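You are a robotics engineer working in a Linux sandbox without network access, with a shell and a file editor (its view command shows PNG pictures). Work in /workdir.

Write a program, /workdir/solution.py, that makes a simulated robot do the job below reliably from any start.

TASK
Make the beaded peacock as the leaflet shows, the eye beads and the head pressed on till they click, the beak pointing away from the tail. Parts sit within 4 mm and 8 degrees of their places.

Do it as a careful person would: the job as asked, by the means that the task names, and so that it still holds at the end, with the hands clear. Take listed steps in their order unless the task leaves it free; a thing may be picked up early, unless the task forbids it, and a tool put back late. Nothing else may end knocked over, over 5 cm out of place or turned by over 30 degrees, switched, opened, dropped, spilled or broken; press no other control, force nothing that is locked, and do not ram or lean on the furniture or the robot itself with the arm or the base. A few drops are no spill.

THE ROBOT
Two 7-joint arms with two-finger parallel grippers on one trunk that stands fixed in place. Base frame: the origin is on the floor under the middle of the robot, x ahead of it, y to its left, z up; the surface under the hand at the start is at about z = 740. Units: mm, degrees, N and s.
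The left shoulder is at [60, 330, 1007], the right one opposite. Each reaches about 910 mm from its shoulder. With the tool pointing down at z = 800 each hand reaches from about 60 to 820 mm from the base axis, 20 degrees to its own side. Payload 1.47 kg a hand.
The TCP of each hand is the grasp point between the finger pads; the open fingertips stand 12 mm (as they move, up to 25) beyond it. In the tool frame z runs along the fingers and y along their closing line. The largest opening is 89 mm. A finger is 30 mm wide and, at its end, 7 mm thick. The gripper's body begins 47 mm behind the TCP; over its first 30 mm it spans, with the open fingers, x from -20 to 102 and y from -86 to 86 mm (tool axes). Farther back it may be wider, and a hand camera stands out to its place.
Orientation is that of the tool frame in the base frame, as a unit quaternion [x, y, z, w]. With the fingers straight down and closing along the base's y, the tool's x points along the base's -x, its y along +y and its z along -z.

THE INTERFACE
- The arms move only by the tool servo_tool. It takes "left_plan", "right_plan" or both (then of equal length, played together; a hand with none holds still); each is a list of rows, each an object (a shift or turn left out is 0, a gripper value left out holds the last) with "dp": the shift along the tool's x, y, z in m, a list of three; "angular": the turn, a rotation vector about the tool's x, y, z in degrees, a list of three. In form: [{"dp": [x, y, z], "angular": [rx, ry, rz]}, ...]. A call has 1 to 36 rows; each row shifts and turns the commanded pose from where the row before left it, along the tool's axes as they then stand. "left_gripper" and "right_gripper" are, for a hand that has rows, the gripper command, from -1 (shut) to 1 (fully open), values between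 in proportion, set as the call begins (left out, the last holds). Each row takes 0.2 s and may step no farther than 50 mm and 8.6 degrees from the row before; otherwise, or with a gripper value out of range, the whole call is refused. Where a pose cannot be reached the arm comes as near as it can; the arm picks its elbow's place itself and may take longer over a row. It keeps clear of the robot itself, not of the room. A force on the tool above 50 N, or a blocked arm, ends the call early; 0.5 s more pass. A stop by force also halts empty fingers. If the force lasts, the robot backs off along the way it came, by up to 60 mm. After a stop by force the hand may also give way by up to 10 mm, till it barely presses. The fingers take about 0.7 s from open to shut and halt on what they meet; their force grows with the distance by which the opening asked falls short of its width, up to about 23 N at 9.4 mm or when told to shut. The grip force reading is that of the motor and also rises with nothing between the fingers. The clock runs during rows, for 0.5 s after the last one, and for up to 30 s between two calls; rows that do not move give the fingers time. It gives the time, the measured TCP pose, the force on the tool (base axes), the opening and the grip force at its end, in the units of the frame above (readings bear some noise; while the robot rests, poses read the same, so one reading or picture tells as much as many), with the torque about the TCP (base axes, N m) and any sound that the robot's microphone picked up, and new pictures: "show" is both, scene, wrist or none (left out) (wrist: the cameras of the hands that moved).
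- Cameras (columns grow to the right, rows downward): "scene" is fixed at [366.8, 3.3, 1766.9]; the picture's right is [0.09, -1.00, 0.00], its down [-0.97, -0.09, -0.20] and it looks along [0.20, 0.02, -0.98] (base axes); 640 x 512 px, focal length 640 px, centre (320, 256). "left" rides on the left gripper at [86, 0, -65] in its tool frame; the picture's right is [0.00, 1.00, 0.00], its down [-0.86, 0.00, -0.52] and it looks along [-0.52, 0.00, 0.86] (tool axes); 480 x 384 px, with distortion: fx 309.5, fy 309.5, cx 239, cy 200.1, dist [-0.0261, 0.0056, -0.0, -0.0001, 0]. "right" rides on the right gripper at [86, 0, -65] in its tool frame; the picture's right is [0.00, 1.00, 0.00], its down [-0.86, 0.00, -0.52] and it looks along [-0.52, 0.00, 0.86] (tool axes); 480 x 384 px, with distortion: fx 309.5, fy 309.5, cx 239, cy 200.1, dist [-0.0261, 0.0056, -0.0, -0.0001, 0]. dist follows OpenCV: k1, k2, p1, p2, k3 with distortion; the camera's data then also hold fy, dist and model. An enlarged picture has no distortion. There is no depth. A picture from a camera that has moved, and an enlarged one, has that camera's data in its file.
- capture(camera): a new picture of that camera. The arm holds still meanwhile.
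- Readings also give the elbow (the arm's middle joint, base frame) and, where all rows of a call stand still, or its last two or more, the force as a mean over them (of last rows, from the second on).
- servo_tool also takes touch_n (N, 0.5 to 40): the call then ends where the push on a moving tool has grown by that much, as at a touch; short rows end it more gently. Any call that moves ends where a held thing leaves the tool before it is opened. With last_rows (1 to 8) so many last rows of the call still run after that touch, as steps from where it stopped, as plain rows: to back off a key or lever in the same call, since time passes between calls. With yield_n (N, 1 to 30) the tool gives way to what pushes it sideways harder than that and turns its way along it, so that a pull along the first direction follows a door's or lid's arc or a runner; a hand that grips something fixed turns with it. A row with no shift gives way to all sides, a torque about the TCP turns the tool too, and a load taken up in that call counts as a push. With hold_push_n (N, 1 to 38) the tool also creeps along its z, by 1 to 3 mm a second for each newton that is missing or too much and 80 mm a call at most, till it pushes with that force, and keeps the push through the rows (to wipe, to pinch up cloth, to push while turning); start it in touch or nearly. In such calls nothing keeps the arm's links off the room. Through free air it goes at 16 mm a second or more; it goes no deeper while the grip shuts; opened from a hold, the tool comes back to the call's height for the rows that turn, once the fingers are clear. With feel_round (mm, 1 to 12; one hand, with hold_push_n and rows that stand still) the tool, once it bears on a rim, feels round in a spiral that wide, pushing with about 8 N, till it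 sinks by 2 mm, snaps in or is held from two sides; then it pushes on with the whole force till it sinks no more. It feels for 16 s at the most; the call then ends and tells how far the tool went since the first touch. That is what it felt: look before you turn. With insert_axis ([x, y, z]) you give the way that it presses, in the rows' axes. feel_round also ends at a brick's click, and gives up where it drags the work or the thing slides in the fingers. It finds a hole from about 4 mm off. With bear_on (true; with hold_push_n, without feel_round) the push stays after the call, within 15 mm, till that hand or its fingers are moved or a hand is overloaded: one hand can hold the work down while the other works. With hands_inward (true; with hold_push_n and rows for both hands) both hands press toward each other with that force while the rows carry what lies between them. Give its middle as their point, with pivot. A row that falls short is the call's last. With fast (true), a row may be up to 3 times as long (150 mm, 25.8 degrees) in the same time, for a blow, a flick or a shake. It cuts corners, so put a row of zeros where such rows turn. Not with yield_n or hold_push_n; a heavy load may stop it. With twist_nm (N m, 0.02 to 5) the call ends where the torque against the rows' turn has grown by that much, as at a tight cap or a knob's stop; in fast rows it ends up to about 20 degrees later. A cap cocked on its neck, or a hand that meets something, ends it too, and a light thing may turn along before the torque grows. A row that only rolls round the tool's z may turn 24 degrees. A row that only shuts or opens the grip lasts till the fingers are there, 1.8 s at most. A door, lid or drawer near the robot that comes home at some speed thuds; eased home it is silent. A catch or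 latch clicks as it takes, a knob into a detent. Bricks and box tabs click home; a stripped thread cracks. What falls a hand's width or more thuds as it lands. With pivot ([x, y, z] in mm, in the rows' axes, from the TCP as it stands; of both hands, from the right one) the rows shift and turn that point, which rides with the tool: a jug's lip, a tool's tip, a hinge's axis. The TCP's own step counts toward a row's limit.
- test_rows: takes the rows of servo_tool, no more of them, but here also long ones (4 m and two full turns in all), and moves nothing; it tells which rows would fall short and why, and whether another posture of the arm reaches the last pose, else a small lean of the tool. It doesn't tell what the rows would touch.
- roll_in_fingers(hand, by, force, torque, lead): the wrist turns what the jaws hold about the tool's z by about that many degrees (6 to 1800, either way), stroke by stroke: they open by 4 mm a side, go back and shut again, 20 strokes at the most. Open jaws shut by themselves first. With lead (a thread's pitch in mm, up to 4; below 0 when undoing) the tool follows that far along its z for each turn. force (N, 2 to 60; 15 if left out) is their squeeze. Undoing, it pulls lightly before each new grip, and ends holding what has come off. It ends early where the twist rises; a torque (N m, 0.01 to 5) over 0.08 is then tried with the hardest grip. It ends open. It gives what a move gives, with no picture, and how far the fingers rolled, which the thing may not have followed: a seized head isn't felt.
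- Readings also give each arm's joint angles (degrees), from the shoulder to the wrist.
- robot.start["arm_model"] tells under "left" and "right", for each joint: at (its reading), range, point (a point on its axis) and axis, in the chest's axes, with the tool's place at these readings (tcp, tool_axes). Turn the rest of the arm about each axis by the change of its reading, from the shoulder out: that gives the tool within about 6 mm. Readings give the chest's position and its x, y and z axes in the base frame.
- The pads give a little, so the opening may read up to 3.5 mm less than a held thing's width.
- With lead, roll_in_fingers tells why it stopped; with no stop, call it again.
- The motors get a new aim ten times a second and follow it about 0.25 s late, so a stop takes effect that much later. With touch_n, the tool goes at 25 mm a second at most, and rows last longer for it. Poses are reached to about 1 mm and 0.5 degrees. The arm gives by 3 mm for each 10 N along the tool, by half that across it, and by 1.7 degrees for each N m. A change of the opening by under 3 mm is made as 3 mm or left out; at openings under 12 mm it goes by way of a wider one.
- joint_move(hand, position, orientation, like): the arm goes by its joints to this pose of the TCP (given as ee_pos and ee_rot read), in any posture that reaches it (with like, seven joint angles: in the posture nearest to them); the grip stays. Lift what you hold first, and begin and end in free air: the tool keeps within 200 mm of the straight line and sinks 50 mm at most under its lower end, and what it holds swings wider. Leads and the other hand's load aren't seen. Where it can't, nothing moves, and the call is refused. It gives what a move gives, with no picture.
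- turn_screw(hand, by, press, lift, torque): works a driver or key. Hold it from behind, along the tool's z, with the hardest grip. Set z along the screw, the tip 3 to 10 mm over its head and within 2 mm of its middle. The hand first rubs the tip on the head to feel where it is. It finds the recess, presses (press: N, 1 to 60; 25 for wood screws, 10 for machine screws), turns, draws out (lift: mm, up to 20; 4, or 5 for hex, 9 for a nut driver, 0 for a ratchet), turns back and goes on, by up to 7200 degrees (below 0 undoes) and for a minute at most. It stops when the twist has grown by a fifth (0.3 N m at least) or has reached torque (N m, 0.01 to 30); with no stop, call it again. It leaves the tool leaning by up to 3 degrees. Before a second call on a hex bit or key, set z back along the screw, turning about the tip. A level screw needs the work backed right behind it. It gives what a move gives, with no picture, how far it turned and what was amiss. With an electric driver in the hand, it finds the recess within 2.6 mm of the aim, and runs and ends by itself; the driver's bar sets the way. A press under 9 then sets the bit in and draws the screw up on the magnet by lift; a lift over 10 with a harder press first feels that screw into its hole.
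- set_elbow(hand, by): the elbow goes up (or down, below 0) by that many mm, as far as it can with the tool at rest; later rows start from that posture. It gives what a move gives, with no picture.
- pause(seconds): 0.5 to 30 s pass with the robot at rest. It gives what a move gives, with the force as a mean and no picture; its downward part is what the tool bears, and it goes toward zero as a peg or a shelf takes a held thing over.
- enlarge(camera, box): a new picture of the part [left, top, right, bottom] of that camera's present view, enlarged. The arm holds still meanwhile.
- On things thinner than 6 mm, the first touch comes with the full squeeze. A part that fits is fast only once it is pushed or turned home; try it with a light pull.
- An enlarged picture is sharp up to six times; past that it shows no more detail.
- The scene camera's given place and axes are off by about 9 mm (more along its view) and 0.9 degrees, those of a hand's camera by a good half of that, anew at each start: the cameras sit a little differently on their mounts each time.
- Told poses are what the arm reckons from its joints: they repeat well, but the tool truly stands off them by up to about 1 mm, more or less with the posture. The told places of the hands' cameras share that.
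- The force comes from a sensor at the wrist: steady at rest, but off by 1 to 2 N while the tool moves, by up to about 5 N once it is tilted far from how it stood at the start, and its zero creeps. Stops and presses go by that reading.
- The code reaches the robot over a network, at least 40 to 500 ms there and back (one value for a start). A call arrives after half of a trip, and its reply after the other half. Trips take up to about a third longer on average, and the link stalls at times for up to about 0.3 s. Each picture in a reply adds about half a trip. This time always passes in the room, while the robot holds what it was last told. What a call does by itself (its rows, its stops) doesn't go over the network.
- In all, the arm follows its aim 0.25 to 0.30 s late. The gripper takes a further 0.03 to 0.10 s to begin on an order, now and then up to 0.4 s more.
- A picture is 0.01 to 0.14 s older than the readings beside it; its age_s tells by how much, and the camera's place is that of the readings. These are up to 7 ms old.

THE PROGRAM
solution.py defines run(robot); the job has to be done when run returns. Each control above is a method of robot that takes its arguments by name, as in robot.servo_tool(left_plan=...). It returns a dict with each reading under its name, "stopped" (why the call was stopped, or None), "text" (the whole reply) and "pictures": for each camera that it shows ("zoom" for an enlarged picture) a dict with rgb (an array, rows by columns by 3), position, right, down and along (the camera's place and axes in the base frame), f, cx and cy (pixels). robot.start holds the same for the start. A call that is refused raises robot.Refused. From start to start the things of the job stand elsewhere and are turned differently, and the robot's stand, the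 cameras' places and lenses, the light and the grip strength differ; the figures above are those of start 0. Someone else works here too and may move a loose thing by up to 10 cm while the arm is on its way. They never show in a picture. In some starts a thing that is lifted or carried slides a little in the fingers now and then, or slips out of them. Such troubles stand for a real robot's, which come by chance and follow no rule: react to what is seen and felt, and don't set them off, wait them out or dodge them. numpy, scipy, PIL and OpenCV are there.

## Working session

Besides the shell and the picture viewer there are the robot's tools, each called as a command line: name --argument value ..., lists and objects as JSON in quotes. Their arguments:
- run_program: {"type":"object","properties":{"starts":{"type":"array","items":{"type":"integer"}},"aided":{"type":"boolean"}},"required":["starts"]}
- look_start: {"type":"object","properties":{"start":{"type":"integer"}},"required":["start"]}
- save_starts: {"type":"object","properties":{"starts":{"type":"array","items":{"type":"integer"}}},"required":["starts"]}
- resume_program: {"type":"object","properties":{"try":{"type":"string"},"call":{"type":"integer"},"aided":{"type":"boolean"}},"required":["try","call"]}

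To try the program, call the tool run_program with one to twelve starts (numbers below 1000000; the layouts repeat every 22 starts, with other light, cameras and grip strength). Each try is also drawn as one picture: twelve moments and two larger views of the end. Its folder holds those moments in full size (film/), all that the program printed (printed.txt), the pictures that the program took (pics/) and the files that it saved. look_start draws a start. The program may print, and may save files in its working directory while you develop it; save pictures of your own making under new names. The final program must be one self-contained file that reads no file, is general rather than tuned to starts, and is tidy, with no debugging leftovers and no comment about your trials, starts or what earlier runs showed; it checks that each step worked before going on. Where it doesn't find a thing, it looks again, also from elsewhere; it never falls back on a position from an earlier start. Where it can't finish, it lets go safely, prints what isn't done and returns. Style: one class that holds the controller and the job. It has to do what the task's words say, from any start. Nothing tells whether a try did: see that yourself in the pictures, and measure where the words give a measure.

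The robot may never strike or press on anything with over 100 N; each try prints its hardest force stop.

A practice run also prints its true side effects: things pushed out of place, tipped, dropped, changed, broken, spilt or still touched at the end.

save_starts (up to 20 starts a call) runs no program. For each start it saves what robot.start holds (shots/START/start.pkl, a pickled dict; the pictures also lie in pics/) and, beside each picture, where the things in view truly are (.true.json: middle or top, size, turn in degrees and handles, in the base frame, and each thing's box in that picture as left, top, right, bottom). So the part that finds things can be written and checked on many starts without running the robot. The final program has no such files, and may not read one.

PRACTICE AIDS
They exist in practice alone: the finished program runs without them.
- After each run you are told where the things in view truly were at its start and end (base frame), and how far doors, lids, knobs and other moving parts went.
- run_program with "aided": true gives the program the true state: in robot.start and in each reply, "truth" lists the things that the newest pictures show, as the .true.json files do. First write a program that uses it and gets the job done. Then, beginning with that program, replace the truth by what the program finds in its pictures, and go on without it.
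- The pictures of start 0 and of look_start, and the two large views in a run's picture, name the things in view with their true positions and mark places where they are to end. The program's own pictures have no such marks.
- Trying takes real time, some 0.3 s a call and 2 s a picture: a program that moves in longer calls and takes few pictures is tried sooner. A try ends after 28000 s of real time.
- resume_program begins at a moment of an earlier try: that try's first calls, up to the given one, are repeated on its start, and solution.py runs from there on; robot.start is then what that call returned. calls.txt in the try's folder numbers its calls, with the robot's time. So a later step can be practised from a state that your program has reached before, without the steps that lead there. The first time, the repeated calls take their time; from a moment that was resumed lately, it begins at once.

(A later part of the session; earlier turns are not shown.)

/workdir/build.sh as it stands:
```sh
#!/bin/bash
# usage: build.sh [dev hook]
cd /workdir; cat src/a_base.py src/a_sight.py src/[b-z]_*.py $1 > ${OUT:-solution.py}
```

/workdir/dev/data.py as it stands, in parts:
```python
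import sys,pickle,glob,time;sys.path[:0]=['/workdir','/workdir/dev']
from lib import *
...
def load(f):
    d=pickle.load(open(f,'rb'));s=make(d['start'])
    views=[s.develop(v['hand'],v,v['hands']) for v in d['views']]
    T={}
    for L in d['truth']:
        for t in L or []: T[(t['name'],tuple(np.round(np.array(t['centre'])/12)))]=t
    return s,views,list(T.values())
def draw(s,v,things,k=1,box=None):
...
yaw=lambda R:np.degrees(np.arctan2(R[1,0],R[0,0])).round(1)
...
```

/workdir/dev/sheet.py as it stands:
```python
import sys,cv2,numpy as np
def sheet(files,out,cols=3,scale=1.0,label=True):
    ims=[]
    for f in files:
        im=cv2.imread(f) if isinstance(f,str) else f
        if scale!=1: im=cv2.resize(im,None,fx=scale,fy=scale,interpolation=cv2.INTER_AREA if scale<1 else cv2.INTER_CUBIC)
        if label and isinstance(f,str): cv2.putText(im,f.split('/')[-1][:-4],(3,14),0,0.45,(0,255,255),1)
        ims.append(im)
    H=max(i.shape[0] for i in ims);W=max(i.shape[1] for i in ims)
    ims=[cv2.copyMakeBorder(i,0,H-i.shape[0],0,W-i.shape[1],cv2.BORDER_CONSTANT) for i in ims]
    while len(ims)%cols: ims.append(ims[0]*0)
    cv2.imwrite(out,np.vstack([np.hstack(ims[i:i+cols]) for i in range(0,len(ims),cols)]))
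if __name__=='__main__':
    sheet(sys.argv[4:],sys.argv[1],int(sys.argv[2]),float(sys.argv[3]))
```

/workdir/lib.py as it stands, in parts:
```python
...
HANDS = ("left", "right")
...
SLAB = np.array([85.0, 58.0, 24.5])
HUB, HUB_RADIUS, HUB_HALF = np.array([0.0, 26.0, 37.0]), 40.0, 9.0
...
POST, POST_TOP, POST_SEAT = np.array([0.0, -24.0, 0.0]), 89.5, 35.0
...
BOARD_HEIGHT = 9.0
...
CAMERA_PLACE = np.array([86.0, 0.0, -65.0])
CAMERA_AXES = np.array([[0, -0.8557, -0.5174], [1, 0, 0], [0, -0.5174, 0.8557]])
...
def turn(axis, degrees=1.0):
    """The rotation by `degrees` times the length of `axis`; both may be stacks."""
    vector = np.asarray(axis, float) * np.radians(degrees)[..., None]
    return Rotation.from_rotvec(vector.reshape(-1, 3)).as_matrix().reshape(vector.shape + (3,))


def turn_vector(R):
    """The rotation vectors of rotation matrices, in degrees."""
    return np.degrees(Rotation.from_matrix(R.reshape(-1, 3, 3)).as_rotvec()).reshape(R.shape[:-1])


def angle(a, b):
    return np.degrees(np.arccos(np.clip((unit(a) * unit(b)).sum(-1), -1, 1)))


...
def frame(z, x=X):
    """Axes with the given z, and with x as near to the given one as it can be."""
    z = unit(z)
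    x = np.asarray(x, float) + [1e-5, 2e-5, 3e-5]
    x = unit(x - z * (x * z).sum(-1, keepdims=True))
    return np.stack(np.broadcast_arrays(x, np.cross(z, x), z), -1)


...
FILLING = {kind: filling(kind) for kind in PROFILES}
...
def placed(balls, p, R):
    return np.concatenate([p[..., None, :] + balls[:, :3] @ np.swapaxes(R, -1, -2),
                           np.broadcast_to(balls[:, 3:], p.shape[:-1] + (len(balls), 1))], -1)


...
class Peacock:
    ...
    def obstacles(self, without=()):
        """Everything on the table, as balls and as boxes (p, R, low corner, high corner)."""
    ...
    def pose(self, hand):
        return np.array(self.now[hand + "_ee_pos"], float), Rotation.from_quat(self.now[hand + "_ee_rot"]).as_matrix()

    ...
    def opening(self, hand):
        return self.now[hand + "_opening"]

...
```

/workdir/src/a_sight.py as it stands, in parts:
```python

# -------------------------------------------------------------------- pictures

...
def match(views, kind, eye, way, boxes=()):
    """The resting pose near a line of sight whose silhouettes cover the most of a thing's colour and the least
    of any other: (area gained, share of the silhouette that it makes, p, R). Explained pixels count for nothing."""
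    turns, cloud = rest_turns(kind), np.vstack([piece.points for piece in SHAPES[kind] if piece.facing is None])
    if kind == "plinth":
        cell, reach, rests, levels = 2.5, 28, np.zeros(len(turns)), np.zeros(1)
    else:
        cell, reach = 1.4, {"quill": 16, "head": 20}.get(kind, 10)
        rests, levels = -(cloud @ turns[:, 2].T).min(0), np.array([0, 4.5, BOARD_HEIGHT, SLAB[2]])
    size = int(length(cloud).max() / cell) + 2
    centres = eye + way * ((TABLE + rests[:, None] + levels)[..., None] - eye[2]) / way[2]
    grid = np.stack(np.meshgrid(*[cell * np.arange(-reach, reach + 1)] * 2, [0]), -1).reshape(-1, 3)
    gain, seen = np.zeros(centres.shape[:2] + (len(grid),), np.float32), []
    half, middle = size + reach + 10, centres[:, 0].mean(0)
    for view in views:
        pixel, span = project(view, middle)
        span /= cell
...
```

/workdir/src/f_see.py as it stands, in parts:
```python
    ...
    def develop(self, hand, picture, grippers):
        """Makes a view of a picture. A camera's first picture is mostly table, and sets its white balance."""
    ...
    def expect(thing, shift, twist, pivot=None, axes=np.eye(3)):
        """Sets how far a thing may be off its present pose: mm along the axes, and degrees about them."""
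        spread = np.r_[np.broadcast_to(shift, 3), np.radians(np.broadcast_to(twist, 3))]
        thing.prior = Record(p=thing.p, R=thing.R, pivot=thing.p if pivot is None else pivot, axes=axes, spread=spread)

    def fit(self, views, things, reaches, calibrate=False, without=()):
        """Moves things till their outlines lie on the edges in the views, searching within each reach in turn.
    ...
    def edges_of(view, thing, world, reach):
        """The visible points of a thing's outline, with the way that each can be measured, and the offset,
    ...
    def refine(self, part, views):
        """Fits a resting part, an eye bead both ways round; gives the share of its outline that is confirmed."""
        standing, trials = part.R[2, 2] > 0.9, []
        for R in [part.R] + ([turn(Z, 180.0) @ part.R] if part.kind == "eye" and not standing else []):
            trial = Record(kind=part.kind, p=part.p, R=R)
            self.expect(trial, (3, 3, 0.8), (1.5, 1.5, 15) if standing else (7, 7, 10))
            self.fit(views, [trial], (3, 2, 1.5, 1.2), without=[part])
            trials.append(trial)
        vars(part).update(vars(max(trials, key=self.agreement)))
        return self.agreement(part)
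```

View /workdir/v/s.png

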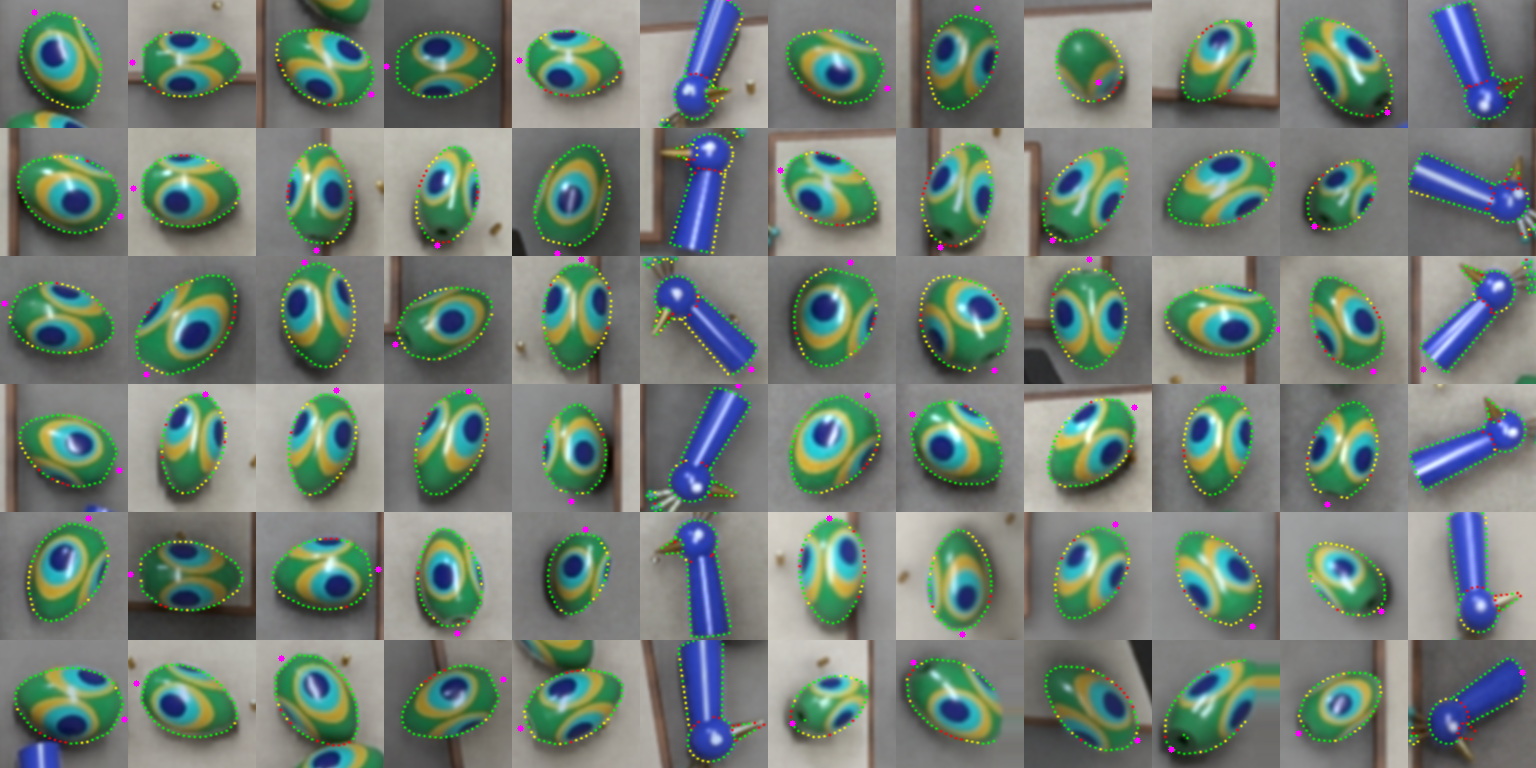

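```bash
cd /workdir && python3 - <<'E'
s=open('src/a_sight.py').read()
s=s.replace("np.array([0, 4.5, BOARD_HEIGHT, SLAB[2]])","np.array([0, BOARD_HEIGHT, SLAB[2]])")
open('src/a_sight.py','w').write(s)
s=open('src/f_see.py').read()
s=s.replace("self.expect(trial, (3, 3, 0.8), (1.5, 1.5, 15) if standing else (7, 7, 10))","self.expect(trial, *(((3, 3, 0.7), (1.5, 1.5, 15)) if standing else ((3, 3, 1.2), 10)))")
open('src/f_see.py','w').write(s)
E
OUT=lib.py ./build.sh
cat > dev/g1.py <<'E'
sys=__import__('sys');sys.path.insert(0,'/workdir/dev')
from data import *
s,views,T=load('runs/016_start4/survey.pkl')
s.plinth=Record(kind='plinth',p=np.array([593,-47,740.]),R=turn(Z,-90.));s.expect(s.plinth,(10,10,.3),(.1,.1,8));s.fit(views,[s.plinth],(14,10,6,3,2,1.5,1),True)
print(s.plinth.p,yaw(s.plinth.R),[np.r_[(s.mounts[h][0]-CAMERA_PLACE)@CAMERA_AXES,turn_vector(CAMERA_AXES.T@s.mounts[h][1])] for h in HANDS])
def V(n,h):
    d=pickle.load(open(f'runs/015_start4/{n}.pkl','rb'));s.now=d
    return s.develop(h,d['pictures']['zoom'],{k:(*s.pose(k),s.opening(k)) for k in HANDS})
L,H=HANDS;pp,pR=s.plinth.p,s.plinth.R;hub=pp+pR@HUB;u=pR@turn(Y,45.5)@Z;post=pp+pR@POST
def P(k,p,a,x=X,sh=2,tw=3):
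    t=Record(kind=k,p=np.array(p,float),R=frame(a,x),state='set');s.expect(t,sh,tw);return t
def prof(vs,t):
    w=s.obstacles();w.boxes=[b for b in w.boxes if b[3][2]<50];w.balls=np.vstack([w.balls[w.balls[:,3]>1]]+[placed(FILLING[x.kind],x.p,x.R) for x in ALL if x.kind in FILLING]);R_=[]
    for v in vs:
        Pn,ways,off,no,st=s.edges_of(v,t,Record(balls=w.balls,boxes=w.boxes+v.blocks),1.5);k=st>0
        R_.append(np.c_[(Pn-t.p)@t.R[:,2],ways@t.R[:,2],off][k])
    R_=np.vstack(R_);side=abs(R_[:,1])<.75
    print('  ',t.kind,'radial',[(int(h),round(float(np.median(R_[m,2])),2)) for h in np.arange(-48,50,8) if (m:=side&(abs(R_[:,0]-h)<=4)).sum()>3])
    print('     ends',[(int(h),sg,round(float(np.median(R_[m,2])),2),int(m.sum())) for h in np.arange(-50,51,5) for sg in(-1,1) if (m:=(R_[:,1]*sg>.75)&(abs(R_[:,0]-h)<=2.5)).sum()>1])
ims=[]
def go(names,things,org,ax):
    global ALL;ALL=things
    vs=[V(*n) for n in names];s.expect(s.plinth,.2,.05);s.fit(vs,things+[s.plinth],(6,4,2,1.5,1))
    for t in things:
        d=t.p-org;print(names[0][0],t.kind,'along %.1f'%(d@ax),'aside',d-ax*(d@ax),'tilt %.1f'%angle(t.R[:,2],ax),t.confirmed,t.shown);prof(vs,t)
    ims.extend(draw(s,v,things+[s.plinth]) for v in vs)
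go([('quill_obs',H)],[P('quill',hub+u*75+u*0,u)],hub,u)
go([('quill_after',H)],[P('quill',hub+u*68.6,u,sh=(1,2,2))],hub,u)
go([('teal_obs',H),('teal_pre',L)],[P('quill',hub+u*68.6,u,sh=1),P('teal',hub+u*(87.5+55),u)],hub,u)
go([('eye_obs',L),('eye_pre',H)],[P('quill',hub+u*68.6,u,sh=1),P('teal',hub+u*87.5,u),P('eye',hub+u*(126+22),u)],hub,u)
go([('eye_after',L),('head_obs',L),('head_after',L),('body_pre',H)],[P('quill',hub+u*68.6,u,sh=1),P('teal',hub+u*87.5,u),P('eye',hub+u*(126),u)],hub,u)
go([('body_obs',L),('body_pre',H)],[P('body',post+Z*122,Z)],post,Z)
go([('head_obs',L),('head_pre',H)],[P('body',post+Z*57,Z),P('head',post+Z*127,Z,-pR[:,1])],post,Z)
go([('head_after',L)],[P('body',post+Z*57,Z,sh=1),P('head',post+Z*103,Z,-pR[:,1],sh=1)],post,Z)
sheet(ims,'v/s.png',4,.85)
E
python3 dev/g1.py
```

```text
[592.3 -47.1 740.3] -90.2 [array([ 5.8,  2.7,  6.1, -0.2,  0.1,  0.5]), array([ 1.6, -4.5, -1.2,  0.1,  0.1, -0.3])]
quill_obs quill along 75.6 aside [1.2 2.8 2.9] tilt 1.2 [28.] [126]
   quill radial [(-16, 1.76), (-8, 1.74), (0, 1.38)]
     ends []
quill_after quill along 69.2 aside [-0.  0.  0.] tilt 0.2 [94.] [131]
   quill radial [(-24, -0.83), (-16, -1.3), (-8, 0.0), (0, -1.48), (8, 1.44), (16, -1.33), (24, 1.45), (32, 1.46), (40, -1.5)]
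     ends [(0, 1, -0.24, 3)]
teal_obs quill along 68.3 aside [-0.3  0.   0. ] tilt 0.2 [98.  0.] [107   0]
   quill radial [(-16, -0.01), (-8, 0.02), (0, 0.06), (8, -0.04), (16, -0.03), (24, 0.02), (32, 0.0), (40, 0.06), (48, -0.24)]
     ends [(0, 1, -0.21, 4)]
teal_obs teal along 146.7 aside [ 0.2 -1.8 -1.8] tilt 1.5 [28. 28.] [31 52]
   teal radial [(-16, 0.3), (-8, 0.07), (0, -0.11), (8, 0.37)]
     ends [(-15, -1, 1.02, 10)]
eye_obs quill along 67.7 aside [0.8 0.8 0.8] tilt 0.5 [66. 12.] [85 24]
   quill radial [(-24, -0.67), (-16, 0.09), (-8, 0.16), (0, 0.04), (40, -0.46), (48, -0.37)]
     ends [(-25, -1, 0.95, 3), (50, 1, -0.25, 2)]
eye_obs teal along 86.5 aside [0.4 0.7 0.7] tilt 1.9 [73. 29.] [78 40]
   teal radial [(-16, -0.52), (-8, -0.08), (0, 0.17), (8, 0.01), (16, -0.17)]
     ends [(-15, -1, -0.63, 9), (15, 1, 0.35, 15)]
eye_obs eye along 150.9 aside [0.5 0.5 0.5] tilt 1.1 [ 8. 53.] [21 63]
   eye radial [(-24, 0.27), (-16, -0.2), (8, -0.24), (16, -0.21)]
     ends [(-20, -1, 0.27, 7), (20, 1, 0.24, 6)]
eye_after quill along 68.7 aside [1.1 1.  1. ] tilt 1.1 [44. 38. 36. 29.] [62 63 63 59]
   quill radial [(-24, -0.12), (-16, -0.05), (-8, -0.19), (0, 0.14)]
     ends [(-25, -1, -0.61, 5), (0, 1, 0.94, 5)]
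eye_after teal along 87.3 aside [2.1 0.4 0.4] tilt 1.1 [72. 58. 59. 28.] [78 67 67 29]
   teal radial [(-16, -0.3), (-8, 0.21), (0, -0.09), (8, -0.16), (16, 0.05)]
     ends [(-15, -1, -0.18, 18), (15, 1, 0.23, 24)]
eye_after eye along 125.6 aside [3.1 1.1 1.1] tilt 1.6 [48. 33. 34.  0.] [62 42 42  0]
   eye radial [(-16, -0.86), (-8, -0.54), (0, -0.57), (8, -0.17), (16, -0.04)]
     ends [(-20, -1, -0.89, 3), (15, 1, 0.44, 6), (20, 1, -0.09, 15)]
body_obs body along 122.9 aside [0.6 1.3 0. ] tilt 2.7 [57. 52.] [64 86]
   body radial [(-16, 0.18), (-8, -0.59), (0, -0.07), (8, 0.37), (16, 0.3), (24, -1.13)]
     ends [(-20, -1, 0.15, 17), (15, 1, 0.46, 5), (20, 1, 0.45, 10)]
head_obs body along 56.2 aside [-0.5 -0.9  0. ] tilt 0.2 [37. 19.] [42 25]
   body radial [(8, -0.32), (16, -0.25), (24, 0.62)]
     ends [(20, 1, 0.45, 12)]
head_obs head along 127.0 aside [-0.1  1.   0. ] tilt 1.1 [102.  88.] [121 126]
   head radial [(-24, 0.06), (-8, 1.42), (0, 0.1), (8, 0.04), (16, 0.13), (24, 0.12), (32, 0.14)]
     ends [(-25, -1, -0.11, 11), (10, -1, -0.29, 9), (15, 1, -0.07, 7), (20, 1, -0.11, 3), (25, -1, 0.15, 3), (25, 1, 0.2, 14), (30, -1, -0.07, 3), (30, 1, 0.09, 3), (35, -1, 0.07, 3), (35, 1, 0.28, 5)]
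head_after body along 56.6 aside [-0.1  0.   0. ] tilt 0.4 [28.] [34]
   body radial [(8, -0.33), (16, 0.23)]
     ends [(20, 1, 0.27, 3)]
head_after head along 103.0 aside [0.4 0.1 0. ] tilt 0.2 [130.] [162]
   head radial [(-24, 0.01), (-16, -0.07), (-8, -0.16), (0, 0.07), (8, 0.29), (16, -0.02), (24, 0.08), (32, -0.03)]
     ends [(10, -1, -0.23, 11), (15, 1, 0.09, 8), (20, 1, -0.01, 2), (25, -1, -0.01, 2), (25, 1, 0.16, 10), (35, 1, 0.25, 2)]
```

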